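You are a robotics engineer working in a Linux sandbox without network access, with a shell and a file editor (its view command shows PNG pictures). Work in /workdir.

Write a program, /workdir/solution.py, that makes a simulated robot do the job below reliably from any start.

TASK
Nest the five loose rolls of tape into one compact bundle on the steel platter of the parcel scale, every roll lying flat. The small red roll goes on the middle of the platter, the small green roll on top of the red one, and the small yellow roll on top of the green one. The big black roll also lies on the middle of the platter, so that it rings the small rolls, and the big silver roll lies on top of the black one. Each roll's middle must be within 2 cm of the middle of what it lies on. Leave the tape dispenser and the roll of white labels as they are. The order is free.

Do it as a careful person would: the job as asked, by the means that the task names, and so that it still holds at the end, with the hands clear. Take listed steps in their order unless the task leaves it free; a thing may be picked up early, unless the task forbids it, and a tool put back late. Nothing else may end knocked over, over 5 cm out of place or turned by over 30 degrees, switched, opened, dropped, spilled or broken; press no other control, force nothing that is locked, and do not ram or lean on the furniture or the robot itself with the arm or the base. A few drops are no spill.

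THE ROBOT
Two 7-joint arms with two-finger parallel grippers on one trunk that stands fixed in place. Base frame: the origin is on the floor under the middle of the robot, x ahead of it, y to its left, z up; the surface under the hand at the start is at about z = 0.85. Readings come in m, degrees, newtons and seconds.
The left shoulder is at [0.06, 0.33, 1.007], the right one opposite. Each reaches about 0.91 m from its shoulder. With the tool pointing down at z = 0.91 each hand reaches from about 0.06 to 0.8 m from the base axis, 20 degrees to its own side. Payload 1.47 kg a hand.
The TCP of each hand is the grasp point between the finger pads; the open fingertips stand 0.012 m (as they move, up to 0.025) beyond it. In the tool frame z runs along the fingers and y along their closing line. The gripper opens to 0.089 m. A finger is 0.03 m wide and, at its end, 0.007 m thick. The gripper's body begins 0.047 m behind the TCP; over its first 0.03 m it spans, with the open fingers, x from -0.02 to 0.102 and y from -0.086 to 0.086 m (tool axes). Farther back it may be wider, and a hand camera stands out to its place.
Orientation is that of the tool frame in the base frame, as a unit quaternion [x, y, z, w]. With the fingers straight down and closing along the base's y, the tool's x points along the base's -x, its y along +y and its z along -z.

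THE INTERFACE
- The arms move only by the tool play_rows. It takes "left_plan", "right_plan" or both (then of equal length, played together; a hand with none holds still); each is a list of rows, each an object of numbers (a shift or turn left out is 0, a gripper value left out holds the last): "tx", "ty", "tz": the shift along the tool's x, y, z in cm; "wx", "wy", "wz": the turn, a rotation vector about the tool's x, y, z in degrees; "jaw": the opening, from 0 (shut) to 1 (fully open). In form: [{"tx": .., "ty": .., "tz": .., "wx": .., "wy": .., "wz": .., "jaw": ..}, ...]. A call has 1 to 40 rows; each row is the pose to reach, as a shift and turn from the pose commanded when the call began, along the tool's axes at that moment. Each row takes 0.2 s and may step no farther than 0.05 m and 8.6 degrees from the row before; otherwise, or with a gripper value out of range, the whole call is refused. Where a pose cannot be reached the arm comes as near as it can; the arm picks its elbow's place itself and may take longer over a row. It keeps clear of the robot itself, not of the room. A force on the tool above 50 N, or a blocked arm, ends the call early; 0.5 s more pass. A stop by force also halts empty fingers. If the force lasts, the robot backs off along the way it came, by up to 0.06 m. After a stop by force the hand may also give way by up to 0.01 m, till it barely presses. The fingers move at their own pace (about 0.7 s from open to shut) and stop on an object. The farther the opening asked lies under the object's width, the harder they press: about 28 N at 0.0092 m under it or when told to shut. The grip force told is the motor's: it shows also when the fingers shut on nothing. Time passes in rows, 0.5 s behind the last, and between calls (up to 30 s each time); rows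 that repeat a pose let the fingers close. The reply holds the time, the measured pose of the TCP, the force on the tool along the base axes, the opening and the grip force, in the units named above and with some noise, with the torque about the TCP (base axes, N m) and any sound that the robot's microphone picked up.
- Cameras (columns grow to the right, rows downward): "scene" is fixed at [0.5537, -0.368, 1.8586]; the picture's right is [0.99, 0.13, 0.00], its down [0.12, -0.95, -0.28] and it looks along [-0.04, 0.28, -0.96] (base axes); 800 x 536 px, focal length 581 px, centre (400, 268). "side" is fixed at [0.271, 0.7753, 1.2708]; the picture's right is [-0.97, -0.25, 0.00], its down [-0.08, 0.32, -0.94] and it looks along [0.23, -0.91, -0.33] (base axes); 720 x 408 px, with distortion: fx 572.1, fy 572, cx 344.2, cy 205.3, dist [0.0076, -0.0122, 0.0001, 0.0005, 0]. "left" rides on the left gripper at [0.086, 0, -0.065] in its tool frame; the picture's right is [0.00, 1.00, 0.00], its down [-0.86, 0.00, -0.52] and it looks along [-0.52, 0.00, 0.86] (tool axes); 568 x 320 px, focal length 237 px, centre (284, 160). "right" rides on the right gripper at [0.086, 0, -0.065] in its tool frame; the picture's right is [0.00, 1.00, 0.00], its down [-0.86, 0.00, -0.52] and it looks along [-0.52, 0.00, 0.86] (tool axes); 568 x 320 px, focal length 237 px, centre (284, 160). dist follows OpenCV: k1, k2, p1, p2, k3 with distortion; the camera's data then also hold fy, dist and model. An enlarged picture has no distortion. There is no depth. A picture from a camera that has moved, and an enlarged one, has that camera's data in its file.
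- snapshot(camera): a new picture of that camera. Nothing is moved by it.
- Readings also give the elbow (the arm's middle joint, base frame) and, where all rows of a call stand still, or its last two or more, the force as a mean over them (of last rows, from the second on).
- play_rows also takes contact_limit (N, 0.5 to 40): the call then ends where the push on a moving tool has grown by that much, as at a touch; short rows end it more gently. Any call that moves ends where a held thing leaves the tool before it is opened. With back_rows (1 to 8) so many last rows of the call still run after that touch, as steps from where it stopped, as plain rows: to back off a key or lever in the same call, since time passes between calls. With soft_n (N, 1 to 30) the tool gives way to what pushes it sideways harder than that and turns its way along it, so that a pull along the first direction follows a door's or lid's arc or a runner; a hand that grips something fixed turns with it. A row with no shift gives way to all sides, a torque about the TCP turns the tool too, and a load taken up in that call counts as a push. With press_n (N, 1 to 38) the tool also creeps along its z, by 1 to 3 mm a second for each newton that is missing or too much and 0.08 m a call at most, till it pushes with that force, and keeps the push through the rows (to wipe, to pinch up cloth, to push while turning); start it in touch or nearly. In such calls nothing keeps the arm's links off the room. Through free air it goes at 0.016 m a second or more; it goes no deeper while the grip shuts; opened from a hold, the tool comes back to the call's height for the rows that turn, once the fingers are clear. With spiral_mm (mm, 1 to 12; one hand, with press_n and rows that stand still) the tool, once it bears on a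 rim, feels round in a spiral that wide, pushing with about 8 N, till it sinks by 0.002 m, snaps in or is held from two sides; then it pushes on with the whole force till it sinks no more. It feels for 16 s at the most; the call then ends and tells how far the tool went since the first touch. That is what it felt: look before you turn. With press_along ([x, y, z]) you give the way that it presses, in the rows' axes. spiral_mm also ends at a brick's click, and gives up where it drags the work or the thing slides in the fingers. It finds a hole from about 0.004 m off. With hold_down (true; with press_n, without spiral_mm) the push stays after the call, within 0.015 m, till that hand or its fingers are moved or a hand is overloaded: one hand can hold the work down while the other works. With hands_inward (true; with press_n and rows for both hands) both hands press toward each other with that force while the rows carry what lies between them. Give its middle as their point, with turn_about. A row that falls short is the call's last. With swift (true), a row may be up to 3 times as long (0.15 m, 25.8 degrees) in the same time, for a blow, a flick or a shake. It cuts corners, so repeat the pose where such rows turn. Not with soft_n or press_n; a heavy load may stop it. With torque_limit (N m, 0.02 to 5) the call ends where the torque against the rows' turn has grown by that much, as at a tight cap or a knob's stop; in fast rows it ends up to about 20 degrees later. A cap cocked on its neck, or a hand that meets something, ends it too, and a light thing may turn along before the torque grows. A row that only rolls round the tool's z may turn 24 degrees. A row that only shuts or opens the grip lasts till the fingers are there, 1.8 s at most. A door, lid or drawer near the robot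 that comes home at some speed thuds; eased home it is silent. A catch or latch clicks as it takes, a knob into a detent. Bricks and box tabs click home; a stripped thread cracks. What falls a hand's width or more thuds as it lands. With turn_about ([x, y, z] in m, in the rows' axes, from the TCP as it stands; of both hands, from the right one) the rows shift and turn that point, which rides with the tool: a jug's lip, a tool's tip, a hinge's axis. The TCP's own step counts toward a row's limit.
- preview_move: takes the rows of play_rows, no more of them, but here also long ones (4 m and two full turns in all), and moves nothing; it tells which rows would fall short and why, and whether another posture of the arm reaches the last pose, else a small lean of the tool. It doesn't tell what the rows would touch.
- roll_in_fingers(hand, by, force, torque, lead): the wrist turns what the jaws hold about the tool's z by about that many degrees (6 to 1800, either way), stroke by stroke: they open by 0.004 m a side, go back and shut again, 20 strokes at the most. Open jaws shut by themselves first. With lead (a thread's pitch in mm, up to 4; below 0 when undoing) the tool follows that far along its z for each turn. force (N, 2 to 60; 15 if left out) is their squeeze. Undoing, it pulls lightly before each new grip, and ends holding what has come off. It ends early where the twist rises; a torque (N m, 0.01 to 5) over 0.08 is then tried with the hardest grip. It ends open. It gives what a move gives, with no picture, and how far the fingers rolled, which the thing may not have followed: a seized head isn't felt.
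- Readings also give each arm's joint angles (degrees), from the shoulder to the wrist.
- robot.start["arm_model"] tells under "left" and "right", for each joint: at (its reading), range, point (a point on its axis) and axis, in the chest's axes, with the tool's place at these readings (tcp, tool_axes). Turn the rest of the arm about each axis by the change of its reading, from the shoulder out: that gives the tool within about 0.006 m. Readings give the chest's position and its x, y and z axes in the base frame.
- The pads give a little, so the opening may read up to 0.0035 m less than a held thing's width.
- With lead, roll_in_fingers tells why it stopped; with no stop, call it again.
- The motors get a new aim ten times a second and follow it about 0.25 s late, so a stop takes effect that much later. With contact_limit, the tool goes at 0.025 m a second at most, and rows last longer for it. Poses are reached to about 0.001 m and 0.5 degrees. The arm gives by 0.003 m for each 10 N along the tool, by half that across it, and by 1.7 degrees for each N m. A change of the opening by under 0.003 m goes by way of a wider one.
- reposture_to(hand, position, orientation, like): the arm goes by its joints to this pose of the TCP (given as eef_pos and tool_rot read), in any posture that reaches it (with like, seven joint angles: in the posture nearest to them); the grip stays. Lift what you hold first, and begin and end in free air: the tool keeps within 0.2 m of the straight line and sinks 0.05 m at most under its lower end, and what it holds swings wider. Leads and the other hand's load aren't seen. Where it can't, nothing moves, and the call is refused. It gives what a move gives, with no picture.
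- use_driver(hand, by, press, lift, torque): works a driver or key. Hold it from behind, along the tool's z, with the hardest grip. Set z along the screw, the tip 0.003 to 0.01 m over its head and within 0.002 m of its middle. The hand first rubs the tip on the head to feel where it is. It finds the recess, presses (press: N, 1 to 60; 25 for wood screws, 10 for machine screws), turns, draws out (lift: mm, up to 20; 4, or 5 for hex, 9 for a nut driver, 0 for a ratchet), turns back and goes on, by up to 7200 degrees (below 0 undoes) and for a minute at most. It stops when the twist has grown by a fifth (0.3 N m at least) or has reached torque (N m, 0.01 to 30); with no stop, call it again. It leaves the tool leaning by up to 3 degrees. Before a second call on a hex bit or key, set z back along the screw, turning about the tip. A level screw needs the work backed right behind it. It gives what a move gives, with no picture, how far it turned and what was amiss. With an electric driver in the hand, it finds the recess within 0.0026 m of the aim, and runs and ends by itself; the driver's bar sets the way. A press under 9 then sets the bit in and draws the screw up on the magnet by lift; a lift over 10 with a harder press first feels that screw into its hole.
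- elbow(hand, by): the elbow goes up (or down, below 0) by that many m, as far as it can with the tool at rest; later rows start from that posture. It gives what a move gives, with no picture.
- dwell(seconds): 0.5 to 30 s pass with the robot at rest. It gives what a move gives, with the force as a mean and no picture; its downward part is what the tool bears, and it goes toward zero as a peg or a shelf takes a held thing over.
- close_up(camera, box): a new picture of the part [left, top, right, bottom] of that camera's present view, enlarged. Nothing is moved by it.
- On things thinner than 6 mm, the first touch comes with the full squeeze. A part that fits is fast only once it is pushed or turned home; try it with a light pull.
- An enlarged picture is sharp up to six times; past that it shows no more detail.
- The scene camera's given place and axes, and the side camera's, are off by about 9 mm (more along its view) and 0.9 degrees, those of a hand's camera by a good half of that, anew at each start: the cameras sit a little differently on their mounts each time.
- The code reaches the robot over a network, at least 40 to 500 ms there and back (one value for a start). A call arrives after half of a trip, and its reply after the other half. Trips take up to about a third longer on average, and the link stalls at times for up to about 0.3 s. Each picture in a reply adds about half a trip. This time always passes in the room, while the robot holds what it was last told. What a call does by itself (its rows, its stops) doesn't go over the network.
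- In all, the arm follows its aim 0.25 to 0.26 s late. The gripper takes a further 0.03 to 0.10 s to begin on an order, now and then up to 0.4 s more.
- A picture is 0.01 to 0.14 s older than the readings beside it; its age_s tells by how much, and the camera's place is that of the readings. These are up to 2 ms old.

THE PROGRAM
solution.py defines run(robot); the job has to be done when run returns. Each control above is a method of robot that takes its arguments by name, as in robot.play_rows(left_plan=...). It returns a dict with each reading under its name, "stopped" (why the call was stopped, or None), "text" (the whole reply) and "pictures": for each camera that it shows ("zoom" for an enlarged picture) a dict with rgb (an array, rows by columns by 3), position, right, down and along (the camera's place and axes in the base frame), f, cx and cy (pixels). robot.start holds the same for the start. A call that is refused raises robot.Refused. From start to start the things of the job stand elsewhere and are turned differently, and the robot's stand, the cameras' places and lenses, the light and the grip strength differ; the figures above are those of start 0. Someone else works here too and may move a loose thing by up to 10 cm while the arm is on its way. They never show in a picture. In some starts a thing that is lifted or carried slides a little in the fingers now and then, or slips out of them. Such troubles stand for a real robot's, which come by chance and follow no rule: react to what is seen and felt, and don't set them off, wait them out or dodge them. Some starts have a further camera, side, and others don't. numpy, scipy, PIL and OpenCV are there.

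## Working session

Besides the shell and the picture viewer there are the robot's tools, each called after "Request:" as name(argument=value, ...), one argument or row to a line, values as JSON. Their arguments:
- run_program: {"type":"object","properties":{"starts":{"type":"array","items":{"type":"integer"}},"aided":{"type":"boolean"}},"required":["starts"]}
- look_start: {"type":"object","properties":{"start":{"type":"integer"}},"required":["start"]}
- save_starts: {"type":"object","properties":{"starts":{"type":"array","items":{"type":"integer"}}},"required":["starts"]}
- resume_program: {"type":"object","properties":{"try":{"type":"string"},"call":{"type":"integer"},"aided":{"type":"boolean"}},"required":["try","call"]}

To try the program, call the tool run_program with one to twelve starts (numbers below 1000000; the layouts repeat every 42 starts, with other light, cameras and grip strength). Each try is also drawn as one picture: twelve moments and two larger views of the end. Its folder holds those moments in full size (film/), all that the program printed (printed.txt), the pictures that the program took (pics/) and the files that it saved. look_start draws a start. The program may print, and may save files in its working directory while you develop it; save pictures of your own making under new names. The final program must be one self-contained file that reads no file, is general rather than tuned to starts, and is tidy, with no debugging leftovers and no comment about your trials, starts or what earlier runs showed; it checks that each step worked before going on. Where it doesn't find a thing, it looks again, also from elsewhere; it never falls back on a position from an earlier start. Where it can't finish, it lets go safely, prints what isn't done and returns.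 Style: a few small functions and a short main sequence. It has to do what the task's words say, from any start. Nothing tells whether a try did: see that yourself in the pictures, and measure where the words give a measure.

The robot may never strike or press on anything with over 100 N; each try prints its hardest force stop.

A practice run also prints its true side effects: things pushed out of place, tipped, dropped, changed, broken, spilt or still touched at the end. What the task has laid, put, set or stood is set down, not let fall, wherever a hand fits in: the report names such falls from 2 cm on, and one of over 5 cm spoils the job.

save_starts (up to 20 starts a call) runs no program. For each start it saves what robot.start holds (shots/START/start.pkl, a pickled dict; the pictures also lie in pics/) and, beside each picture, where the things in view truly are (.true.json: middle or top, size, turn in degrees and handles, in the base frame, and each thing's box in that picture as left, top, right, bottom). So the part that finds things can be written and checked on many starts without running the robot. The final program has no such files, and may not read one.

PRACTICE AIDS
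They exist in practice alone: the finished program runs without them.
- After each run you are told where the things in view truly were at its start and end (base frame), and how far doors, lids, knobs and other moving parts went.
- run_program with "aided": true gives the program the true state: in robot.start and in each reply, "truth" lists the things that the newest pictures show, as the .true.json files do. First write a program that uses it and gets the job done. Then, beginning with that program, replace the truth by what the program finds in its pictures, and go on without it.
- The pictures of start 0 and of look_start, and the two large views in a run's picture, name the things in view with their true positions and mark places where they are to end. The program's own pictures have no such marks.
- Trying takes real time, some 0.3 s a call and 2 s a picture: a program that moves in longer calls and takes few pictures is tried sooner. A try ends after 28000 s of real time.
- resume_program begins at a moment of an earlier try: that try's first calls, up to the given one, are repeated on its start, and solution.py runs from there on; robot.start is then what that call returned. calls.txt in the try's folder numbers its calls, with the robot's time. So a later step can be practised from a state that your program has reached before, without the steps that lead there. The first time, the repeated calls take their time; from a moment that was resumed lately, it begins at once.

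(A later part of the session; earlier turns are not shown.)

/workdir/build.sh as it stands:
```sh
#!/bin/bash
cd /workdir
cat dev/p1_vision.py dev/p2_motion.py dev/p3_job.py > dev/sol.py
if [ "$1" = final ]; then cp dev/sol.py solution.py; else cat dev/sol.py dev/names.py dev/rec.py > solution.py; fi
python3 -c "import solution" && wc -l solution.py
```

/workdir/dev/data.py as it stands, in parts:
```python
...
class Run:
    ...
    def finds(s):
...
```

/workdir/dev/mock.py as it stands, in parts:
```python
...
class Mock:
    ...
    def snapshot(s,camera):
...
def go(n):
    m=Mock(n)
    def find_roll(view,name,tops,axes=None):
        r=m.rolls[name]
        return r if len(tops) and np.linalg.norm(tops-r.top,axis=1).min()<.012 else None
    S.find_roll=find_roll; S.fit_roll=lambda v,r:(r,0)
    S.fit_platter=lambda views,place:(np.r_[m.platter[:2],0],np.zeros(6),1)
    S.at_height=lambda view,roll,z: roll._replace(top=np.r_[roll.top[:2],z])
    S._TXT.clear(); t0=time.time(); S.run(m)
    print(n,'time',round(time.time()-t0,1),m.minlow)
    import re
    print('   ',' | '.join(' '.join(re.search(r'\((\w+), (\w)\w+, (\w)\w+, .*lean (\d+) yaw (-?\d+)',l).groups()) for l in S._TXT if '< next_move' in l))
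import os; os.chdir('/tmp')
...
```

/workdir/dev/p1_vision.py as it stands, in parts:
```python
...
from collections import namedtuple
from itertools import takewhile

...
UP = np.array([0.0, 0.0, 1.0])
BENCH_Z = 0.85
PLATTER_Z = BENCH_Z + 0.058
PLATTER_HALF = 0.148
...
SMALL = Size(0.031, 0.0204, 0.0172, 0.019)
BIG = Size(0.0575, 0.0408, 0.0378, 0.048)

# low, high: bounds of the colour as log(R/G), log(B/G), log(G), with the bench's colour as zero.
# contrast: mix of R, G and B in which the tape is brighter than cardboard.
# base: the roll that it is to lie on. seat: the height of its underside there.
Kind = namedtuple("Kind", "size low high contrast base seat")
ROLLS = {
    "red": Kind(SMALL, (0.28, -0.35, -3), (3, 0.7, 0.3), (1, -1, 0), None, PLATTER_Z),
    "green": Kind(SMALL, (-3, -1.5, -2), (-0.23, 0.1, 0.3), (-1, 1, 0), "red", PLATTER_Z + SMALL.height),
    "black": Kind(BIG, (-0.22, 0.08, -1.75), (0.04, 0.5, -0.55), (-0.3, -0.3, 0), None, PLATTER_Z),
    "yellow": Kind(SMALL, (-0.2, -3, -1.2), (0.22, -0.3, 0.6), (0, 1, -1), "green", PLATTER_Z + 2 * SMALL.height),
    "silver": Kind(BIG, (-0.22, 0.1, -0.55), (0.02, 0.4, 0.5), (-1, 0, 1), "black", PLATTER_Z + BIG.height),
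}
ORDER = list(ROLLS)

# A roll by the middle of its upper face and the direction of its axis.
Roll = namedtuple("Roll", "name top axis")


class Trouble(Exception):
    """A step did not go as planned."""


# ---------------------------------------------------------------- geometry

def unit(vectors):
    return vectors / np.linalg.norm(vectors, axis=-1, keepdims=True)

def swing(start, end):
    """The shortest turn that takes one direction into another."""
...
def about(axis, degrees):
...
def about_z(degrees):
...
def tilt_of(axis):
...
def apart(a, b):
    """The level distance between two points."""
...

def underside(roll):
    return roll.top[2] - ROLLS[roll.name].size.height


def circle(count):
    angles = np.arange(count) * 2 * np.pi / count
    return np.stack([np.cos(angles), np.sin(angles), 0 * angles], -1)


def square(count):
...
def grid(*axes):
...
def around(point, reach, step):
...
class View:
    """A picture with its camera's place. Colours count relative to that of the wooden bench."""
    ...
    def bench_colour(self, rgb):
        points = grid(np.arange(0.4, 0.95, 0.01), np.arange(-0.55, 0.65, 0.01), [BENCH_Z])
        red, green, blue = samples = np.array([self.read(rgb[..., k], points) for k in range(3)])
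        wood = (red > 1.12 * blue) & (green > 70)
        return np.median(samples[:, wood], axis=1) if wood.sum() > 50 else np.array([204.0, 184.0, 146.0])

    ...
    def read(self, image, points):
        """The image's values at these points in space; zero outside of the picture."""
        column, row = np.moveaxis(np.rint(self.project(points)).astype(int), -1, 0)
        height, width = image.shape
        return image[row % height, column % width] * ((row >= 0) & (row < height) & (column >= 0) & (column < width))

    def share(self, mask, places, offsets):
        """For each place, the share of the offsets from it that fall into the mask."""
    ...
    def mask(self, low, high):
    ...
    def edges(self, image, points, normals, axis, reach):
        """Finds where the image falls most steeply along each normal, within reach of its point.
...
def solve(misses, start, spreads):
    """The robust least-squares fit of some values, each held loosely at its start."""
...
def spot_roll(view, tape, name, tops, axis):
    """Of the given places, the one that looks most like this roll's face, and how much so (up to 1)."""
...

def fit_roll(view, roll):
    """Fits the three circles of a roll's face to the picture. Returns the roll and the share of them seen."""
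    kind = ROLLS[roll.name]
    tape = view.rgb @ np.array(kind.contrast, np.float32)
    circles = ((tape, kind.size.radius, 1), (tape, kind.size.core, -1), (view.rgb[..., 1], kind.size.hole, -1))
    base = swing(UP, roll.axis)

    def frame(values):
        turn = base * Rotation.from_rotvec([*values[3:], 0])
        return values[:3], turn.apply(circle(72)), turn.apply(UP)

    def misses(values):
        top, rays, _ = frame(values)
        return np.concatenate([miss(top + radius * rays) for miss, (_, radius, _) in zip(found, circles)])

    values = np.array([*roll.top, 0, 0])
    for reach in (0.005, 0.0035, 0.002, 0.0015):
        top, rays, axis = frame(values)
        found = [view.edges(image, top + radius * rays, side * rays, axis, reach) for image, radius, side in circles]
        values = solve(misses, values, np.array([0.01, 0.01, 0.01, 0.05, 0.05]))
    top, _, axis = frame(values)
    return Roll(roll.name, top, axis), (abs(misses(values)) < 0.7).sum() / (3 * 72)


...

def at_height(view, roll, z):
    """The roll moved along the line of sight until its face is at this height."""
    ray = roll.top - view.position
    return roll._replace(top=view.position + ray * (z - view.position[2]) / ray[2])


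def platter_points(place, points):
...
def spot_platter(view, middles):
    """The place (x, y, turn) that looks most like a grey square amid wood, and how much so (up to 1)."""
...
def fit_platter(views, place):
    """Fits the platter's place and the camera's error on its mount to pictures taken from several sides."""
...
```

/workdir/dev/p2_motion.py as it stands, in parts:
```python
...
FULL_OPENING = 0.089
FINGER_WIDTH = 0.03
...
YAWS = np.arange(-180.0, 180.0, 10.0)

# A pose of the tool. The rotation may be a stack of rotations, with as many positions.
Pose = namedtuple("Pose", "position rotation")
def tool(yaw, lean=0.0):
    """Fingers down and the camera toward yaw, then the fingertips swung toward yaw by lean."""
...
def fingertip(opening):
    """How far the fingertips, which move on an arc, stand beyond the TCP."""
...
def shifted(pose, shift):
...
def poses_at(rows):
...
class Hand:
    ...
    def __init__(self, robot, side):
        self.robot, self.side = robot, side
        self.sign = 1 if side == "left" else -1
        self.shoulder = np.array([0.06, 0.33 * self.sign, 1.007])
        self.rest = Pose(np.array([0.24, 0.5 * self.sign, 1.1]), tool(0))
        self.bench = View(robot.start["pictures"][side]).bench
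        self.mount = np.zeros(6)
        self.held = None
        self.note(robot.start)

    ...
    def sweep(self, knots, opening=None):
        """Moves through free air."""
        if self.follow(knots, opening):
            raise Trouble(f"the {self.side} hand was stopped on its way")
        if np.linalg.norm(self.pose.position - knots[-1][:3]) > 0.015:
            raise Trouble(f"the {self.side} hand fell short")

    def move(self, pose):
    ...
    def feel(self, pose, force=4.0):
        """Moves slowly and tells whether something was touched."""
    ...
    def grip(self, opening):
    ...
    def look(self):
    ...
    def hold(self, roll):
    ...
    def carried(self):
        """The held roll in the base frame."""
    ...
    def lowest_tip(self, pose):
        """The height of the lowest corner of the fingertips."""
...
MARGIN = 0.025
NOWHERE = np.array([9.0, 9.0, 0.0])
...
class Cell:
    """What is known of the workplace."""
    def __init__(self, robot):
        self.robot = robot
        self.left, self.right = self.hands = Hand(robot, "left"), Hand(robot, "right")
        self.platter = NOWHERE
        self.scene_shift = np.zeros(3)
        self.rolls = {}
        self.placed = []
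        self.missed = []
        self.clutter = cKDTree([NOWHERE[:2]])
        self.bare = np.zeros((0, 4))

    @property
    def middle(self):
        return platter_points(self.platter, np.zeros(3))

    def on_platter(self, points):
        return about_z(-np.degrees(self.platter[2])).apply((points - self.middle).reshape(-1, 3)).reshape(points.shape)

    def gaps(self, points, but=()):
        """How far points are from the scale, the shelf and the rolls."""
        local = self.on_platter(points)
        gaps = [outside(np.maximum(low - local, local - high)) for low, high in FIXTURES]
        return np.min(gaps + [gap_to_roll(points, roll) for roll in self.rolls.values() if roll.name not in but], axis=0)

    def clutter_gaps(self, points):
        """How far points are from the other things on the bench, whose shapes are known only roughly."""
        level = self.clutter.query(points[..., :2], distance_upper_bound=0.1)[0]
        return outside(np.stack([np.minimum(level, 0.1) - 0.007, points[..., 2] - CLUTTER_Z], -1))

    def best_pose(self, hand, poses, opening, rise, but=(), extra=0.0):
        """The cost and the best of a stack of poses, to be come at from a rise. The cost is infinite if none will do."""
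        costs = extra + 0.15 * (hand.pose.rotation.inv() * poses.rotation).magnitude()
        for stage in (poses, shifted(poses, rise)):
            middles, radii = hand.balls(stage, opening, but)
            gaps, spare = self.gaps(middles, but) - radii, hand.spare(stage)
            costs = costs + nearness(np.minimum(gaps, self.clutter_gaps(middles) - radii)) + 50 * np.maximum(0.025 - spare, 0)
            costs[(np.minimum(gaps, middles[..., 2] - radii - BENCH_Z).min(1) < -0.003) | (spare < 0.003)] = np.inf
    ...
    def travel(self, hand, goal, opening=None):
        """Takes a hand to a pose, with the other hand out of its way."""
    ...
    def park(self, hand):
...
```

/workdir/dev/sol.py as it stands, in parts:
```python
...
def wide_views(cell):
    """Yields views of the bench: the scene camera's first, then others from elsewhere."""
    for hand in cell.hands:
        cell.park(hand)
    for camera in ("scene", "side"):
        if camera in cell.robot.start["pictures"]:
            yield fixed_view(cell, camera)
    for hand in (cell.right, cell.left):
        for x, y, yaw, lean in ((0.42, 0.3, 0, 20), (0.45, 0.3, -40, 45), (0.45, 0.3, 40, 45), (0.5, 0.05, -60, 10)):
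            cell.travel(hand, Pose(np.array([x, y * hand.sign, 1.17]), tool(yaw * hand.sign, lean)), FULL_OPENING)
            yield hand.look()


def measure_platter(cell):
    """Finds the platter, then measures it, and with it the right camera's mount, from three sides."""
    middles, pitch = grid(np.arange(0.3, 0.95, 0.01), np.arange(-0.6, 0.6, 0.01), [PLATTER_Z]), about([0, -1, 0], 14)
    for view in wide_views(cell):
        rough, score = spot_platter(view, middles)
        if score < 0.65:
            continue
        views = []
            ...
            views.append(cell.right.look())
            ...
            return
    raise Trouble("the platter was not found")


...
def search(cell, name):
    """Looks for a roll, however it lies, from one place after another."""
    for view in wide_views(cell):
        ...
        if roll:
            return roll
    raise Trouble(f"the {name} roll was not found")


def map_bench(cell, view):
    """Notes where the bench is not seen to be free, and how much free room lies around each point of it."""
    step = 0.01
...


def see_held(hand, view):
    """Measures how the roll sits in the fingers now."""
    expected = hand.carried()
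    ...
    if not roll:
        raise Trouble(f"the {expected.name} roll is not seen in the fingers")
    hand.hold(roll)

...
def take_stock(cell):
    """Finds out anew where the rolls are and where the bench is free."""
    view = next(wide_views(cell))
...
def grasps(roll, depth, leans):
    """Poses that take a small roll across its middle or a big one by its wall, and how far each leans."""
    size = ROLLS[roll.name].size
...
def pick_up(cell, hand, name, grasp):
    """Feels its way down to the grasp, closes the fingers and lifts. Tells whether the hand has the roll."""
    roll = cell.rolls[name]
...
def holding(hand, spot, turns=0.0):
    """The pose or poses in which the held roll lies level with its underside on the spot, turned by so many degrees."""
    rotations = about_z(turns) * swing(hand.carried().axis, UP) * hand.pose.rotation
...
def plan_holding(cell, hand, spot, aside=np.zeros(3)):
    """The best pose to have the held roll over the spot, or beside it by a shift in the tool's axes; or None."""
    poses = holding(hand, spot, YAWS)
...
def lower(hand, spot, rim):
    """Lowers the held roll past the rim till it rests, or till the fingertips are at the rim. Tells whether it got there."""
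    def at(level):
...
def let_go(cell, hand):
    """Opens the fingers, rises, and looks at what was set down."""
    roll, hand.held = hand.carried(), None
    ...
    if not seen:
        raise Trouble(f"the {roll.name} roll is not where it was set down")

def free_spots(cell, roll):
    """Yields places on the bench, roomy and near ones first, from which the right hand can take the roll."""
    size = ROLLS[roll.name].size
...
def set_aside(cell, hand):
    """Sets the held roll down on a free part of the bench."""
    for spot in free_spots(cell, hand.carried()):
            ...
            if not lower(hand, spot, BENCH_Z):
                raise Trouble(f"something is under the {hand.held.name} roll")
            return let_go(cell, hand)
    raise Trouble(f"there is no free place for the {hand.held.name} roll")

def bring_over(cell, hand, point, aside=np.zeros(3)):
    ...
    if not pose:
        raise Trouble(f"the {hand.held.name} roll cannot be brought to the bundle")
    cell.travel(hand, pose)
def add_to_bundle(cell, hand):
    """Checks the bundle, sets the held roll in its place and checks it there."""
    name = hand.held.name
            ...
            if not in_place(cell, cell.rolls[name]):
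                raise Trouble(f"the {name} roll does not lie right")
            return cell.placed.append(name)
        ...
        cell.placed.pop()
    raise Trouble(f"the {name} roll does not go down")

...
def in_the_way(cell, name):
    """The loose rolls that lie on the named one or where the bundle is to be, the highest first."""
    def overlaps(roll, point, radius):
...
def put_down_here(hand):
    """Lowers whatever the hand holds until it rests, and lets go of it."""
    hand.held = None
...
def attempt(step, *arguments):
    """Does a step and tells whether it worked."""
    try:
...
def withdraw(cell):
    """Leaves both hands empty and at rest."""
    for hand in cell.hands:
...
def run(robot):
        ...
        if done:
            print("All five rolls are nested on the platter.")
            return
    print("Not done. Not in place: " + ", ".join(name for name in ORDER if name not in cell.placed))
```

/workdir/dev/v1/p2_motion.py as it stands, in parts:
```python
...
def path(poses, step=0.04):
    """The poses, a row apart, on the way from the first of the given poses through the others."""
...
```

```bash
cd /workdir; mkdir -p dev/v2; cp dev/p*.py dev/v2/; python3 - <<'E'
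import re
p='dev/p1_vision.py'; s=open(p).read()
a=s.index('# low, high: bounds'); b=s.index('ORDER = list(ROLLS)')
s=s[:a]+'''# base: the roll that it is to lie on. seat: the height of its underside there.
# slack: how far it may lie off the middle of its base, so that the later rolls still fit.
Kind = namedtuple("Kind", "size base seat slack")
ROLLS = {
    "red": Kind(SMALL, None, PLATTER_Z, 0.009),
    "green": Kind(SMALL, "red", PLATTER_Z + SMALL.height, 0.006),
    "black": Kind(BIG, None, PLATTER_Z, 0.016),
    "yellow": Kind(SMALL, "green", PLATTER_Z + 2 * SMALL.height, 0.016),
    "silver": Kind(BIG, "black", PLATTER_Z + BIG.height, 0.016),
}
'''+s[b:]
s=s.replace('''ORDER = list(ROLLS)
''','''ORDER = list(ROLLS)

# Colours are given as log(R/G), log(B/G), log(G). low, high: bounds of the tape's colour against
# the bench. tint: its colour against its core. contrast: a mix of R, G and B that is high on the tape.
Look = namedtuple("Look", "low high tint contrast")
LOOKS = {
    "red": Look((0.28, -0.35, -3), (3, 0.7, 0.3), (0.75, 0.19, -0.8), (1, -1, 0)),
    "green": Look((-3, -1.5, -2), (-0.23, 0.1, 0.3), (-0.57, -0.2, -0.25), (-1, 1, 0)),
    "black": Look((-0.22, 0.08, -1.75), (0.04, 0.5, -0.55), (-0.11, 0.21, -0.76), (-0.3, -0.3, 0)),
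    "yellow": Look((-0.2, -3, -1.2), (0.22, -0.3, 0.6), (0.05, -0.72, 0.17), (0, 1, -1)),
    "silver": Look((-0.22, 0.1, -0.55), (0.02, 0.4, 0.5), (-0.11, 0.21, 0.17), (-1, 0, 1)),
}
SHADE = np.array([0, 0, 0.7])
''')
s=s.replace('''def underside(roll):
    return roll.top[2] - ROLLS[roll.name].size.height
''','''def underside(roll):
    """The height of a roll's lowest point."""
    size = ROLLS[roll.name].size
    return roll.top[2] - size.height * max(roll.axis[2], 0) - size.radius * np.hypot(*roll.axis[:2])


def other_face(roll):
    return Roll(roll.name, roll.top - roll.axis * ROLLS[roll.name].size.height, -roll.axis)
''')
s=s.replace('''        height, width = image.shape
        return image[row % height, column % width] * ((row >= 0) & (row < height) & (column >= 0) & (column < width))
''','''        height, width = image.shape[:2]
        values = image[row % height, column % width]
        values[(row < 0) | (row >= height) | (column < 0) | (column >= width)] = 0
        return values
''')
s=s.replace('''        red, green, blue = samples = np.array([self.read(rgb[..., k], points) for k in range(3)])
''','''        red, green, blue = samples = self.read(rgb, points).T
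''')
a=s.index('def fit_roll(view'); b=s.index('def at_height(')
s=s[:a]+'''def has_its_colour(view, roll):
    """Compares the tape with the core beside it, which gets the same light."""
    size, rays = ROLLS[roll.name].size, swing(UP, roll.axis).apply(circle(36))
    tape, core = (view.read(view.colour, roll.top + rays * (size.core + edge) / 2) for edge in (size.radius, size.hole))
    tint, expected = tape - core, unit(np.array(LOOKS[roll.name].tint))
    return np.mean(tint @ expected > 0.8 * np.linalg.norm(tint, axis=1) + 0.01) > 0.3


def fit_roll(view, roll):
    """Fits the three circles of a roll's face to the picture. Returns the roll and the share of them seen."""
    size = ROLLS[roll.name].size
    tape = view.rgb @ np.array(LOOKS[roll.name].contrast, np.float32)
    circles = ((tape, size.radius, 1), (tape, size.core, -1), (view.rgb[..., 1], size.hole, -1))
    base = swing(UP, roll.axis)
    tilt_spread = 0.05 if roll.axis @ unit(view.position - roll.top) < 0.985 else 1e-4  # face-on, a tilt does not show

    def frame(values):
        turn = base * Rotation.from_rotvec([*values[3:], 0])
        return values[:3], turn.apply(circle(72)), turn.apply(UP)

    def misses(values):
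        top, rays, _ = frame(values)
        return np.concatenate([miss(top + radius * rays) for miss, (_, radius, _) in zip(found, circles)])

    values = np.array([*roll.top, 0, 0])
    for reach in (0.005, 0.0035, 0.002, 0.0015):
        top, rays, axis = frame(values)
        found = [view.edges(image, top + radius * rays, side * rays, axis, reach) for image, radius, side in circles]
        values = solve(misses, values, np.array([0.01, 0.01, 0.01, tilt_spread, tilt_spread]))
    top, _, axis = frame(values)
    roll = Roll(roll.name, top, axis)
    return roll, has_its_colour(view, roll) * (abs(misses(values)) < 0.7).sum() / (3 * 72)


def find_roll(view, name, tops, axes=(UP,)):
    """The roll, if the picture shows it, lit or in shade, near one of the places and lying one of the given ways."""
    size = ROLLS[name].size
    rays = swing(UP, unit(view.position - tops.mean(0))).apply(circle(8))
    for shade in (0, SHADE):
        tape = view.mask(np.subtract(LOOKS[name].low, shade), np.subtract(LOOKS[name].high, shade))
        mixed = tops[abs(view.share(tape, tops, np.vstack([(size.radius + size.core) / 2 * rays, size.hole * rays])) - 0.5) < 0.4]
        guesses = sorted((spot_roll(view, tape, name, mixed, axis) for axis in axes), key=lambda guess: -guess[1])
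        fits = [fit_roll(view, roll) for roll, score in guesses[:5] if score > 0.3]
        roll, seen = max(fits, key=lambda fit: fit[1], default=(None, 0))
        if seen > 0.42:
            return roll


def find_near(view, roll, reach):
    """The roll, if the picture shows it within reach (x, y, z) of where it is expected."""
    found = find_roll(view, roll.name, around(roll.top, reach, (0.004, 0.004, 0.009)), [roll.axis])
    if not found:
        found, seen = fit_roll(view, roll)
        return found if seen > 0.5 else None
    return found


def find_any_way(view, name, middle, reach):
    """The roll within reach (x, y, z) of a point, lying flat or else leaning or standing."""
    size = ROLLS[name].size
    step = (size.radius - size.core) / 2
    tops = around(middle, reach, (step, step, 0.016))
    leaning = [about_z(turn).apply([np.sin(tilt), 0, np.cos(tilt)])
               for tilt in np.radians([22, 45, 68, 90]) for turn in range(0, 360, 30)]
    facing = [axis for axis in leaning if axis @ unit(view.position - middle) > 0.1]
    return find_roll(view, name, tops) or find_roll(view, name, tops, facing)


'''+s[b:]
open(p,'w').write(s)

p='dev/p2_motion.py'; s=open(p).read()
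s=s.replace('''        self.placed = []
''','')
s=s.replace('''    def on_platter(self, points):
        return about_z(-np.degrees(self.platter[2])).apply((points - self.middle).reshape(-1, 3)).reshape(points.shape)
''','''    @property
    def placed(self):
        """The rolls that make up the bundle so far."""
        return list(takewhile(self.in_place, ORDER))

    def in_place(self, name):
        """Whether a roll lies flat at its own height of the bundle, near the middle of its base."""
        kind = ROLLS[name]
        roll, base = self.rolls.get(name), self.rolls.get(kind.base)
        return (roll and tilt_of(roll.axis) < 1 and abs(underside(roll) - kind.seat) < 0.001
                and apart(roll.top, base.top if base else self.middle) < kind.slack)

    def on_platter(self, points):
        return about_z(-np.degrees(self.platter[2])).apply((points - self.middle).reshape(-1, 3)).reshape(points.shape)

    def over_platter(self, point):
        return abs(self.on_platter(point)[:2]).max() < PLATTER_HALF
''')
s=s.replace('''        if np.linalg.norm(self.pose.position - knots[-1][:3]) > 0.015:
''','''        goal = poses_at(knots[-1:])
        if np.linalg.norm(self.pose.position - goal.position) > 0.015 or (self.pose.rotation.inv() * goal.rotation).magnitude() > 0.15:
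''')
open(p,'w').write(s)
E
cat > dev/p3_job.py <<'E'


# ---------------------------------------------------------------- finding things

def fixed_view(cell, camera):
    picture = cell.robot.snapshot(camera=camera)["pictures"][camera]
    return View(dict(picture, position=picture["position"] + (cell.scene_shift if camera == "scene" else 0)))


def wide_views(cell):
    """Yields views of the bench: the scene camera's first, then others from elsewhere."""
    for hand in cell.hands:
        cell.park(hand)
    for camera in ("scene", "side"):
        if camera in cell.robot.start["pictures"]:
            yield fixed_view(cell, camera)
    for hand in (cell.right, cell.left):
        for x, y, yaw, lean in ((0.42, 0.3, 0, 20), (0.45, 0.3, -40, 45), (0.45, 0.3, 40, 45), (0.5, 0.05, -60, 10)):
            cell.travel(hand, Pose(np.array([x, y * hand.sign, 1.17]), tool(yaw * hand.sign, lean)), FULL_OPENING)
            yield hand.look()


def platter_views(cell, middle):
    """Yields the right camera's views of the platter from three sides."""
    pitch = about([0, -1, 0], 14)
    for offset, yaw in (([-0.02, -0.04, 0.21], -70), ([-0.02, 0.04, 0.21], 70), ([-0.05, 0.0, 0.21], 0)):
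        cell.travel(cell.right, Pose(middle + pitch.apply(offset), pitch * tool(yaw)), FULL_OPENING)
        yield cell.right.look()


def measure_platter(cell):
    """Finds the platter, then measures it, and with it the right camera's mount, from near by."""
    middles = grid(np.arange(0.3, 0.95, 0.01), np.arange(-0.6, 0.6, 0.01), [PLATTER_Z])
    for view in wide_views(cell):
        rough, score = spot_platter(view, middles)
        if score > 0.65:
            place, mount, seen = fit_platter(list(platter_views(cell, platter_points(rough, np.zeros(3)))), rough)
            if seen > 0.3 and np.linalg.norm(mount[:3]) < 0.025:
                cell.platter, cell.right.mount = place, mount
                cell.scene_shift = np.array([*(place - rough)[:2], 0]) * (view.position[2] > 1.5)
                return
    raise Trouble("the platter was not found")


def settle(cell, view, roll):
    """The roll made flat, and put on the platter, its seat or the bench, where the view shows it about so."""
    if not roll:
        return None
    kind, distance = ROLLS[roll.name], np.linalg.norm(roll.top - view.position)
    if kind.size.radius * np.hypot(*roll.axis[:2]) < 0.001 + 0.01 * distance:
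        roll = roll._replace(axis=UP)
    for level, slack in ((PLATTER_Z, 0.02), (kind.seat, 0.02), (BENCH_Z, 0.08)):
        resting = at_height(view, roll, roll.top[2] + level - underside(roll))
        if cell.over_platter(resting.top) == (level > BENCH_Z) and abs(underside(roll) - level) < max(slack * distance, 0.005):
            return resting
    return roll


def spot_on_bench(cell, view, name):
    """The roll, if a view from afar shows it lying about flat on the bench."""
    tops = grid(np.arange(0.12, 1.12, 0.005), np.arange(-0.65, 0.8, 0.005), [BENCH_Z + ROLLS[name].size.height])
    roll = settle(cell, view, find_roll(view, name, tops))
    return roll if roll and not cell.over_platter(roll.top) else None


def search(cell, name):
    """Looks for a roll, however it lies, from one place after another."""
    for view in wide_views(cell):
        roll = (spot_on_bench(cell, view, name)
                or settle(cell, view, find_any_way(view, name, np.array([0.62, 0.05, BENCH_Z + 0.06]), (0.48, 0.72, 0.05))))
        if roll:
            return roll
    raise Trouble(f"the {name} roll was not found")


def map_bench(cell, view):
    """Notes where the bench is not seen to be free, and how much free room lies around each point of it."""
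    step = 0.01
    xs, ys = np.arange(0.1, 1.2, step), np.arange(-0.7, 0.95, step)
    points = grid(xs, ys, [BENCH_Z]).reshape(len(xs), len(ys), 3)
    wood = ndimage.binary_opening(view.read(view.wood(), points), iterations=2)
    labels, _ = ndimage.label(wood)
    outline = cv2.convexHull(np.argwhere(labels == np.bincount(labels[wood], minlength=1).argmax())[:, ::-1].astype(np.int32))
    bench = cv2.fillConvexPoly(np.zeros(wood.shape, np.uint8), outline, 1) > 0
    rays = (view.position - points) / (view.position[2] - BENCH_Z)
    known = np.min([cell.gaps(points + rays * z) for z in (0.01, 0.03, 0.05, 0.12, 0.2, 0.27)], axis=0) < 0.018
    unseen = ~view.read(np.ones(view.greyness.shape, bool), points)
    clutter = ndimage.binary_opening(bench & ~wood & ~known, np.ones((3, 3))) | unseen
    cell.clutter = cKDTree(points[clutter][:, :2])
    cell.bare = np.c_[points.reshape(-1, 3), ndimage.distance_transform_edt(bench & ~clutter).ravel() * step]


def is_covered(roll, others):
    return any(other and apart(other.top, roll.top) < 0.05 and other.top[2] > roll.top[2] + 0.012 for other in others)


def find_by_platter(cell, view, name, others):
    """The roll, if it is seen on or beside the platter. One that lies under another is taken to lie as before."""
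    known = cell.rolls.get(name)
    if known and is_covered(known, others):
        return known
    roll = known and find_near(view, known, (0.012, 0.012, 0))
    return settle(cell, view, roll or find_any_way(view, name, cell.middle + 0.04 * UP, (0.24, 0.24, 0.082)))


def take_stock(cell):
    """Finds out anew where the rolls are and where the bench is free."""
    if cell.platter is NOWHERE:
        measure_platter(cell)
    scene, views = next(wide_views(cell)), platter_views(cell, cell.middle)
    found = {name: None if name in cell.placed else spot_on_bench(cell, scene, name) for name in ORDER}
    while not all(found.values()) and (view := next(views, None)):
        for name in sorted(ORDER, key=lambda name: -cell.rolls[name].top[2] if name in cell.rolls else -np.inf):
            found[name] = found[name] or find_by_platter(cell, view, name, found.values())
    cell.rolls = {name: roll for name, roll in found.items() if roll}
    map_bench(cell, scene)


def see_held(hand, view):
    """Measures how the roll sits in the fingers now."""
    expected = hand.carried()
    roll = find_near(view, expected, (0.018, 0.018, 0.018)) or find_any_way(view, expected.name, expected.top, (0.035,) * 3)
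    if not roll:
        raise Trouble(f"the {expected.name} roll is not seen in the fingers")
    hand.hold(roll)


def check_bundle(cell, view):
    """Makes sure that the placed rolls which can be seen have not moved."""
    for known in (cell.rolls[name] for name in cell.placed):
        if not is_covered(known, cell.rolls.values()):
            roll = find_near(view, known, (0.012, 0.012, 0))
            if not roll or apart(roll.top, known.top) > 0.004 or abs(roll.top[2] - known.top[2]) > 0.008:
                raise Trouble(f"the {known.name} roll has moved")


# ---------------------------------------------------------------- handling a roll

# How a hand is to take a roll. A final grasp is one in which the roll goes to the bundle.
Grasp = namedtuple("Grasp", "hand roll pose final")


def opening_for(name):
    return 0.084 if ROLLS[name].size is SMALL else 0.05


def grasp_poses(roll, depth, leans):
    """Poses that take a small roll across its middle or a big one by its wall, and how far each leans."""
    size = ROLLS[roll.name].size
    lean, yaw, side = grid(leans, YAWS, [0] if size is SMALL else [-1, 1]).T
    behind, ahead = depth * np.tan(np.radians(lean)), FINGER_WIDTH * np.cos(np.radians(lean))
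    inner = np.sqrt(np.maximum(size.hole ** 2 - ((behind + ahead) / 2) ** 2, 0))
    width = 2 * size.radius + 0 * lean if size is SMALL else size.radius - inner
    along = np.maximum((behind - ahead) / 2, -0.009 if size is SMALL else -FINGER_WIDTH)
    corner = about_z(yaw).apply(np.c_[along, side * (size.radius + inner) / 2, 0 * lean - depth])
    positions = corner + tool(yaw, lean).apply(np.c_[0 * lean + FINGER_WIDTH / 2, 0 * lean, -fingertip(width)])
    return Pose(roll.top + swing(UP, roll.axis).apply(positions), swing(UP, roll.axis) * tool(yaw, lean)), lean


def plan_grasp(cell, roll, final):
    """The best grasp of a roll, or None. The final grasp is the right hand's, and nearly upright."""
    if final and tilt_of(roll.axis) > 8:
        return None
    small = ROLLS[roll.name].size is SMALL
    faces = [roll, other_face(roll)] if tilt_of(roll.axis) > 75 else [roll]
    hands = [cell.right] if final else cell.hands
    leans = [12 if small else 0] + ([] if final else [22, 32, 42, 50, 57])
    depths = [0.013 if small or (final and roll.name == "black") else 0.02] + [0.008] * int(apart(roll.top, cell.middle) < 0.08)
    best, least = None, np.inf
    for face, hand, depth in product(faces, hands, depths):
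        poses, lean = grasp_poses(face, depth, leans)
        extra = lean / 30 - 200 * depth + sum((missed.inv() * poses.rotation).magnitude() < 0.5 for missed in cell.missed[-3:])
        cost, pose = cell.best_pose(hand, poses, opening_for(roll.name), 0.025 * face.axis, [roll.name], extra)
        if cost < least:
            best, least = Grasp(hand, face, pose, final), cost
    return best


def approach(cell, grasp):
    """Brings the hand over its grasp and looks. Returns the corrected grasp, or None if the roll lies too far off."""
    hand, expected = grasp.hand, grasp.roll
    cell.travel(hand, shifted(grasp.pose, 0.04 * expected.axis + 0.035 * UP), opening_for(expected.name))
    view = hand.look()
    roll = find_near(view, expected, (0.04, 0.04, 0.01))
    if not roll:
        hand.move(shifted(hand.pose, 0.07 * UP))
        view = hand.look()
        roll = find_any_way(view, expected.name, expected.top + 0.016 * UP, (0.15, 0.15, 0.05))
    if not roll:
        raise Trouble(f"the {expected.name} roll is not where it was")
    roll = cell.rolls[roll.name] = settle(cell, view, roll)
    if np.linalg.norm(roll.top - expected.top) < 0.01 and roll.axis @ expected.axis > 0.995:
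        return grasp._replace(roll=roll, pose=shifted(grasp.pose, roll.top - expected.top))


def pick_up(cell, grasp):
    """Feels its way down to the grasp, closes the fingers and lifts. Tells whether the hand has the roll."""
    hand, roll, pose, _ = grasp
    if not any(hand.feel(shifted(pose, rise * roll.axis), 6) for rise in (0.025, 0.005, 0.0)):
        hand.grip(0.0)
        low, high = (0.056, 0.066) if ROLLS[roll.name].size is SMALL else (0.016, 0.034)
        if low < hand.opening < high:
            hand.hold(cell.rolls.pop(roll.name))
            hand.move(shifted(hand.pose, MARGIN * UP))
            see_held(hand, hand.look())
            return True
        hand.grip(opening_for(roll.name))
    cell.missed.append(pose.rotation)
    hand.move(shifted(pose, 0.025 * roll.axis))
    return False


def holding(hand, spot, turns=0.0):
    """The pose or poses in which the held roll lies level with its underside on the spot, turned by so many degrees."""
    rotations = about_z(turns) * swing(hand.carried().axis, UP) * hand.pose.rotation
    return Pose(spot + UP * ROLLS[hand.held.name].size.height - rotations.apply(hand.held.top), rotations)


def plan_holding(cell, hand, spot, aside=np.zeros(3)):
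    """The best pose to have the held roll over the spot, or beside it by a shift in the tool's axes; or None."""
    poses = holding(hand, spot, YAWS)
    cost, pose = cell.best_pose(hand, shifted(poses, poses.rotation.apply(aside) * [1, 1, 0]), hand.opening + 0.014, -0.01 * UP)
    return pose if cost < np.inf else None


def lower(hand, spot, rim):
    """Lowers the held roll past the rim till it rests, or till the fingertips are at the rim. Tells whether it got there."""
    def at(level):
        return holding(hand, np.array([*spot[:2], level]))

    hand.move(at(rim + 0.012))
    see_held(hand, hand.look())
    floor = max(spot[2] - 0.012, spot[2] + rim + 0.001 - hand.lowest_tip(at(spot[2])))
    if not any(hand.feel(at(level)) for level in [rim + 0.005, *np.arange(rim - 0.008, floor + 0.006, -0.014), floor]):
        return True
    limit = max(floor, spot[2]) + (0.0035 if spot[2] > BENCH_Z else 0.012)
    if hand.carried().top[2] - ROLLS[hand.held.name].size.height > limit:
        see_held(hand, hand.look())
    return hand.carried().top[2] - ROLLS[hand.held.name].size.height < limit


def let_go(cell, hand):
    """Opens the fingers, rises, and looks at what was set down."""
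    roll, hand.held = hand.carried(), None
    cell.rolls[roll.name] = roll
    hand.grip(hand.opening + 0.014)
    hand.move(shifted(hand.pose, 0.03 * UP))
    hand.move(shifted(hand.pose, 0.04 * UP))
    view = hand.look()
    seen = settle(cell, view, find_near(view, roll, (0.02, 0.02, 0.01)))
    if not seen:
        raise Trouble(f"the {roll.name} roll is not where it was set down")
    cell.rolls[roll.name] = seen


def free_spots(cell, roll):
    """Yields places on the bench, roomy and near ones first, from which the right hand can take the roll."""
    size = ROLLS[roll.name].size
    for margin in (0.05, 0.03, 0.015):
        spots = cell.bare[cell.bare[:, 3] > size.radius + margin, :3]
        spots = spots[np.linalg.norm((spots - cell.right.shoulder)[:, :2], axis=1) < 0.72 - margin]
        spots = spots[cell.gaps(spots + 0.01 * UP) > size.radius + margin]
        for spot in spots[np.argsort(np.linalg.norm(spots - roll.top, axis=1))][:400:10]:
            if plan_grasp(cell, Roll(roll.name, spot + size.height * UP, UP), True):
                yield spot


def set_aside(cell, hand):
    """Sets the held roll down on a free part of the bench."""
    for spot in free_spots(cell, hand.carried()):
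        pose = plan_holding(cell, hand, spot + 0.012 * UP)
        if pose:
            cell.travel(hand, shifted(pose, 0.013 * UP))
            if not lower(hand, spot, BENCH_Z):
                raise Trouble(f"something is under the {hand.held.name} roll")
            return let_go(cell, hand)
    raise Trouble(f"there is no free place for the {hand.held.name} roll")


def bring_over(cell, hand, point, aside=np.zeros(3)):
    pose = plan_holding(cell, hand, point + MARGIN * UP, aside)
    if not pose:
        raise Trouble(f"the {hand.held.name} roll cannot be brought to the bundle")
    cell.travel(hand, pose)


def add_to_bundle(cell, hand):
    """Checks the bundle, sets the held roll in its place and checks it there."""
    name = hand.held.name
    tops = np.array([cell.rolls[placed].top for placed in cell.placed[-2:]] or [cell.middle])
    spot, rim = np.array([*tops.mean(0)[:2], ROLLS[name].seat]), tops[-1, 2]
    over = np.array([*spot[:2], rim])
    if cell.placed:
        small = ROLLS[name].size is SMALL
        bring_over(cell, hand, over, np.array([-0.045, 0, 0] if small else [-0.02, 0.11 * np.sign(hand.held.top[1]), 0]))
        view = hand.look()
        see_held(hand, view)
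        check_bundle(cell, view)
    for _ in range(3):
        bring_over(cell, hand, over)
        if lower(hand, spot, rim):
            let_go(cell, hand)
            if name not in cell.placed:
                raise Trouble(f"the {name} roll does not lie right")
            return
        hand.move(shifted(hand.pose, UP * (rim + 0.012 - underside(hand.carried()))))
    if name == "black":
        del cell.rolls["red"]  # it may have shifted unseen under the green roll
    raise Trouble(f"the {name} roll does not go down")


# ---------------------------------------------------------------- the job

def in_the_way(cell, name):
    """The loose rolls that lie on the named one or where the bundle is to be, the highest first."""
    def overlaps(roll, point, radius):
        return apart(roll.top, point) < ROLLS[roll.name].size.radius + radius

    wanted = cell.rolls.get(name)
    loose = [roll for roll in cell.rolls.values() if roll.name not in (name, *cell.placed)]
    return [roll for roll in sorted(loose, key=lambda roll: -roll.top[2]) if overlaps(roll, cell.middle, BIG.radius + 0.02)
            or wanted and overlaps(roll, wanted.top, ROLLS[name].size.radius - 0.005) and roll.top[2] > wanted.top[2]]


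def next_grasp(cell):
    """Chooses what to take: a roll in the way, else the next roll, else a placed roll that hems one of these in."""
    name = ORDER[len(cell.placed)]
    if name not in cell.rolls and not in_the_way(cell, name):
        cell.rolls[name] = search(cell, name)
    choices = ([(roll, False) for roll in in_the_way(cell, name)]
               or [(cell.rolls[name], True), (cell.rolls[name], False)])
    if cell.placed and apart(choices[0][0].top, cell.middle) < 0.12:
        choices.append((cell.rolls[cell.placed[-1]], False))
    for roll, final in choices:
        grasp = plan_grasp(cell, roll, final)
        if grasp:
            return grasp
    raise Trouble(f"no hand can take the {choices[0][0].name} roll")


def build_bundle(cell):
    """Moves rolls until the bundle is complete, or until taking one off the platter calls for a new look."""
    for _ in range(25):
        grasp = approach(cell, next_grasp(cell))
        if grasp and pick_up(cell, grasp):
            (add_to_bundle if grasp.final else set_aside)(cell, grasp.hand)
            if not grasp.final and cell.over_platter(grasp.roll.top):
                return
        if cell.placed == ORDER:
            return


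def put_down_here(hand):
    """Lowers whatever the hand holds until it rests, and lets go of it."""
    hand.held = None
    hand.feel(shifted(hand.pose, UP * (BENCH_Z - hand.lowest_tip(hand.pose))))
    hand.grip(hand.opening + 0.014)


def attempt(step, *arguments):
    """Does a step and tells whether it worked."""
    try:
        step(*arguments)
    except Trouble as trouble:
        print(trouble)
        return False
    return True


def withdraw(cell):
    """Leaves both hands empty and at rest."""
    for hand in cell.hands:
        if hand.held:
            attempt(set_aside, cell, hand)
        if hand.held:
            attempt(put_down_here, hand)
        if not attempt(cell.park, hand):
            attempt(cell.park, hand)
        if hand.pose.position[0] < 0.45 and hand.pose.position[2] > 1.05:
            attempt(hand.unwind)


def run(robot):
    cell = Cell(robot)
    for _ in range(16):
        withdraw(cell)
        if attempt(take_stock, cell):
            if cell.placed == ORDER:
                break
            attempt(build_bundle, cell)
    withdraw(cell)
    left = ORDER[len(cell.placed):]
    print("Not done. Not in place: " + ", ".join(left) if left else "All five rolls are nested on the platter.")
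E
sed -i 's/^from itertools import takewhile/from itertools import product, takewhile/' dev/p1_vision.py
cat > dev/names.py <<'E'

_LOUD = "measure_platter approach pick_up lower let_go set_aside add_to_bundle withdraw take_stock search check_bundle put_down_here"
_QUIET = "spot_platter fit_platter spot_on_bench map_bench find_near find_any_way next_grasp find_by_platter"
E
sed -i "s/'< next_move'/'< next_grasp'/; s/r'\\\\((\\\\w+), (\\\\w)\\\\w+, (\\\\w)\\\\w+, .\*lean (\\\\d+) yaw (-?\\\\d+)'/r'\\\\((\\\\w)\\\\w+, (\\\\w+).*lean (\\\\d+) yaw (-?\\\\d+).*(T|F)'/" dev/mock.py; grep -n next_grasp dev/mock.py; ./build.sh; time python3 dev/mock.py 0 1 2
```

```text
72:    print('   ',' | '.join(' '.join(re.search(r'\((\w)\w+, (\w+).*lean (\d+) yaw (-?\d+).*(T|F)',l).groups()) for l in S._TXT if '< next_grasp' in l))
1143 solution.py
All five rolls are nested on the platter.
sim 229.49345075072802 cpu 5.1
0 time 4.2 ['r 0', 'g 0', 'b 0', 'b 4', 'y 5', 's 0', 's -0']
    r red 12 -0 T | r green 12 100 T | r black 50 30 F | r black 0 30 T | r yellow 12 30 T | l silver 0 0 F | r silver 0 0 T
All five rolls are nested on the platter.
sim 329.0366048229695 cpu 11.7
1 time 6.7 ['r 0', 'g 0', 'g 0', 'b 0', 'b 4', 'y 0', 'y 5', 's 0', 's -0']
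    r red 12 -0 T | l green 12 -10 F | r green 12 -20 T | l black 42 -0 F | r black 0 0 T | l yellow 12 -0 F | r yellow 12 -0 T | l silver 22 -0 F | r silver 0 0 T
All five rolls are nested on the platter.
sim 215.53345075072806 cpu 15.9
2 time 4.3 ['r 0', 'g 0', 'b 4', 'y 5', 's 0', 's -0']
    r red 12 -0 T | r green 12 -0 T | r black 0 50 T | r yellow 12 40 T | l silver 0 -10 F | r silver 0 0 T
real	0m16.243s
user	0m15.851s
sys	0m0.260s
```

```bash
cd /workdir; cat > dev/t_id2.py <<'E'
from data import *
from solution import *
from multiprocessing import Pool
def frac(view, roll, name):
    size, rays = ROLLS[roll.name].size, swing(UP, roll.axis).apply(circle(36))
    tape, core = (view.read(view.colour, roll.top + rays * (size.core + edge) / 2) for edge in (size.radius, size.hole))
    tint, expected = tape - core, unit(np.array(LOOKS[name].tint))
    return np.mean(tint @ expected > 0.8 * np.linalg.norm(tint, axis=1) + 0.01)
def one(d):
    r=Run(d); out=[]; seen=set()
    for f in r.finds():
        if f['ttilt']>3 or np.linalg.norm(f['err'])>25: continue
        key=(f['name'],f['ctx'],f['cam'],tuple(np.round(f['top'],2)))
        if key in seen: continue
        seen.add(key)
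        v=r.view(f['k']); roll=Roll(f['name'],f['top'],UP)
        if f['cam']!='scene' and f['tilt']>1: roll=fit_roll(v,roll)[0]
        f['d']=d; f['own']=frac(v,roll,f['name']); f['other']=max((frac(v,roll,n),n) for n in ORDER if n!=f['name'] and ROLLS[n].size is ROLLS[f['name']].size)
        out.append(f)
    return out
if __name__=='__main__':
    A=sum(Pool(2).map(one,sorted(glob.glob('runs/006*'))),[])
    for n in ORDER:
        B=[f for f in A if f['name']==n]
        print(n,len(B),np.percentile([f['own'] for f in B],[0,1,5,50]).round(2),np.percentile([f['other'][0] for f in B],[50,95,99,100]).round(2))
    for f in A:
        if f['own']<.45 or f['other'][0]>.2: print(f['d'],f['k'],f['ctx'],f['name'],f['err'],round(f['own'],2),f['other'])
E
time python3 dev/t_id2.py; python3 - <<'E'
import sys,time; sys.path.insert(0,'dev')
from data import *
from solution import *
import solution as S
r=Run('runs/006_start0')
class C: pass
for k,mid,reach in((94,[.5,-.057,.9],(.15,.15,.05)),(95,[.5,-.057,.9],(.15,.15,.05)),(86,[*r.place[:2],.948],(.24,.24,.082)),(93,[.62,.05,.91],(.48,.72,.05))):
    t=time.time(); x=find_any_way(r.view(k),'silver',np.array(mid),reach); print(k,x,x and underside(x),time.time()-t)
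E
```

```text
red 92 [0.   0.   0.85 1.  ] [0.   0.12 1.   1.  ]
green 121 [0.89 0.92 0.97 1.  ] [0.   0.   0.04 0.08]
black 150 [0.5  0.56 0.67 0.86] [0.   0.06 0.14 0.17]
yellow 168 [0.5  0.79 0.97 1.  ] [0. 0. 0. 0.]
silver 210 [0.67 0.67 0.69 0.81] [0.03 0.07 0.08 0.11]
runs/006_start0 97 inspect_platter red [ 1.4 -0.7 -3.3] 0.0 (np.float64(1.0), 'yellow')
runs/006_start14 78 inspect_platter red [-1.2 -1.7 -1.3] 0.0 (np.float64(1.0), 'yellow')
runs/006_start3 63 inspect_platter red [-1.3  0.9  1.4] 0.0 (np.float64(1.0), 'yellow')
94 None None 4.6265528202056885
95 Roll(name='silver', top=array([ 0.4891643 , -0.05778837,  0.90538258]), axis=array([ 0.04520075, -0.99896858, -0.00432098])) 0.8478831160799196 4.731886386871338
86 None None 12.687758445739746
93 Roll(name='silver', top=array([ 0.49831578, -0.05725639,  0.88564438]), axis=array([ 0.03614187, -0.99902631,  0.02530207])) 0.8269482927681017 21.89124083518982
real	0m18.485s
user	0m28.810s
sys	0m0.980s
```

```bash
cd /workdir; python3 - <<'E'
p='dev/p1_vision.py'; s=open(p).read()
s=s.replace("tops = around(middle, reach, (step, step, 0.016))","tops = around(middle, reach, (step, step, 0.08 * np.linalg.norm(view.position - middle)))")
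open(p,'w').write(s)
p='dev/p3_job.py'; s=open(p).read()
s=s.replace('''    limit = max(floor, spot[2]) + (0.0035 if spot[2] > BENCH_Z else 0.012)
    if hand.carried().top[2] - ROLLS[hand.held.name].size.height > limit:
        see_held(hand, hand.look())
    return hand.carried().top[2] - ROLLS[hand.held.name].size.height < limit
''','''    limit = max(floor, spot[2]) + ROLLS[hand.held.name].size.height + (0.0035 if spot[2] > BENCH_Z else 0.012)
    if hand.carried().top[2] > limit:
        see_held(hand, hand.look())
    return hand.carried().top[2] < limit
''')
open(p,'w').write(s)
E
./build.sh; python3 - <<'E'
import sys,time; sys.path.insert(0,'dev')
from data import *
from solution import *
r=Run('runs/006_start0')
for k,mid,reach in((95,[.5,-.057,.9],(.15,.15,.05)),(86,[*r.place[:2],.948],(.24,.24,.082)),(93,[.62,.05,.91],(.48,.72,.05))):
    t=time.time(); x=find_any_way(r.view(k),'silver',np.array(mid),reach); print(k,x,x and underside(x),time.time()-t)
# all non-flat finds of run 006
for d in sorted(glob.glob('runs/006*')):
    r=Run(d); seen=set()
    for f in r.finds():
        if f['how']=='find_any_way' and (f['name'],tuple(np.round(f['top'],2))) not in seen:
            seen.add((f['name'],tuple(np.round(f['top'],2))))
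            mid,reach={'inspect_platter':([*r.place[:2],.948],(.24,.24,.082)),'search':([.62,.05,.91],(.48,.72,.05))}.get(f['ctx'],(f['top']+[.05,.03,.01],(.15,.15,.05)))
            t=time.time(); x=find_any_way(r.view(f['k']),f['name'],np.array(mid),reach)
            print(d[9:],f['k'],f['ctx'],f['name'],'true tilt',f['ttilt'],'old',f['tilt'],f['err'],'->',x and (round(tilt_of(x.axis),1),np.round((x.top-f['top'])*1000,1).tolist()),round(time.time()-t,1))
E
```

```text
1143 solution.py
95 Roll(name='silver', top=array([ 0.48915134, -0.05775792,  0.90536006]), axis=array([ 0.04430426, -0.99901012, -0.00398898])) 0.8478605134846078 4.476632595062256
86 None None 8.746572971343994
93 None None 7.2462382316589355
start0 50 inspect_platter silver true tilt 0 old 12.9 [-2.4 -0.2  0.6] -> (np.float64(0.0), [-1.8, -0.2, -0.1]) 0.4
start0 68 inspect_platter yellow true tilt 0 old 5.3 [-0.1  0.8 -1.4] -> (np.float64(0.0), [-0.2, 0.1, -0.0]) 0.3
start0 81 search silver true tilt 30 old 29.1 [ -1.9   9.8 -25.9] -> (np.float64(29.1), [0.1, -0.0, -0.2]) 4.2
start0 93 search silver true tilt 90 old 88.5 [ -0.6   9.7 -23. ] -> None 7.0
start0 106 inspect_platter green true tilt 0 old 3.7 [1.8 0.3 4.8] -> (np.float64(0.0), [0.1, -0.0, -0.9]) 0.4
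start0 106 inspect_platter black true tilt 0 old 0.2 [ 1.1  0.  -0.3] -> (np.float64(0.0), [-0.0, 0.0, 0.0]) 0.3
start12 16 approach green true tilt 0 old 1.0 [0.7 0.9 0.6] -> (np.float64(1.0), [-0.0, -0.0, 0.0]) 0.2
start14 49 inspect_platter yellow true tilt 0 old 9.9 [-1.3 -1.  -1.6] -> (np.float64(0.0), [-0.5, 0.1, -0.6]) 0.3
start14 49 inspect_platter silver true tilt 0 old 0.3 [-0.8 -1.2 -1.2] -> (np.float64(0.0), [-0.0, -0.0, -0.1]) 0.4
start14 87 inspect_platter green true tilt 0 old 14.2 [-2.2 -2.9  1.5] -> (np.float64(0.0), [-0.4, -0.2, -0.8]) 0.3
start14 87 inspect_platter black true tilt 0 old 0.8 [-1.3 -1.9 -1.9] -> (np.float64(0.0), [-0.1, 0.1, 0.0]) 0.2
start15 41 approach silver true tilt 0 old 0.5 [ 2.5  0.9 -2.4] -> (np.float64(0.5), [0.0, 0.0, -0.0]) 0.2
start16 57 inspect_platter yellow true tilt 0 old 9.2 [-2.7  0.2 -1.4] -> (np.float64(0.0), [-0.4, -0.1, -0.7]) 0.3
start16 57 inspect_platter silver true tilt 0 old 7.3 [-2.7 -0.5 -1.3] -> (np.float64(0.0), [-0.9, -0.4, 0.3]) 0.4
start16 81 inspect_platter silver true tilt 31 old 31.8 [-1.4  0.3 -2. ] -> (np.float64(31.8), [0.0, 0.0, 0.0]) 7.0
start18 41 inspect_platter silver true tilt 0 old 1.3 [-0.7  1.3 -1.2] -> (np.float64(0.0), [0.0, -0.2, 0.2]) 0.2
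start3 49 inspect_platter yellow true tilt 0 old 6.1 [-1.5  0.6 -2.4] -> (np.float64(0.0), [-0.2, 0.1, 0.2]) 0.3
start3 49 inspect_platter silver true tilt 0 old 0.2 [ 0.3  0.6 -1.1] -> (np.float64(0.0), [0.0, 0.0, 0.0]) 0.3
start3 72 inspect_platter green true tilt 0 old 11.8 [-1.9  0.4  0.9] -> (np.float64(0.0), [-0.4, 0.1, -0.1]) 0.3
start3 72 inspect_platter black true tilt 0 old 0.6 [-1.  -0.  -1.5] -> (np.float64(0.0), [-0.0, -0.1, 0.1]) 0.2
start4 28 approach yellow true tilt 0 old 1.3 [-0.   0.5  6.1] -> (np.float64(0.0), [-0.0, 0.0, 0.0]) 0.2
start4 50 inspect_platter silver true tilt 0 old 16.0 [-4.3  0.4 -0.2] -> (np.float64(0.0), [-2.2, -0.8, 0.5]) 0.3
start5 50 inspect_platter yellow true tilt 0 old 9.8 [-2.1  0.6 -2.6] -> (np.float64(0.0), [-0.5, 0.1, -0.8]) 0.3
start5 50 inspect_platter silver true tilt 0 old 0.8 [-0.9 -0.4 -2. ] -> (np.float64(0.0), [0.0, -0.1, -0.1]) 0.3
start9 43 inspect_platter yellow true tilt 0 old 9.8 [-0.7 -0.2  0. ] -> (np.float64(0.0), [-0.4, -0.2, -0.7]) 0.4
start9 43 inspect_platter silver true tilt 0 old 14.6 [-3.5  2.3  1.3] -> (np.float64(0.0), [-2.0, 0.7, 0.1]) 0.6
start9 177 inspect_platter yellow true tilt 0 old 13.3 [-0.4 -0.1  0.9] -> (np.float64(0.0), [-0.6, -0.3, -2.1]) 0.3
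```

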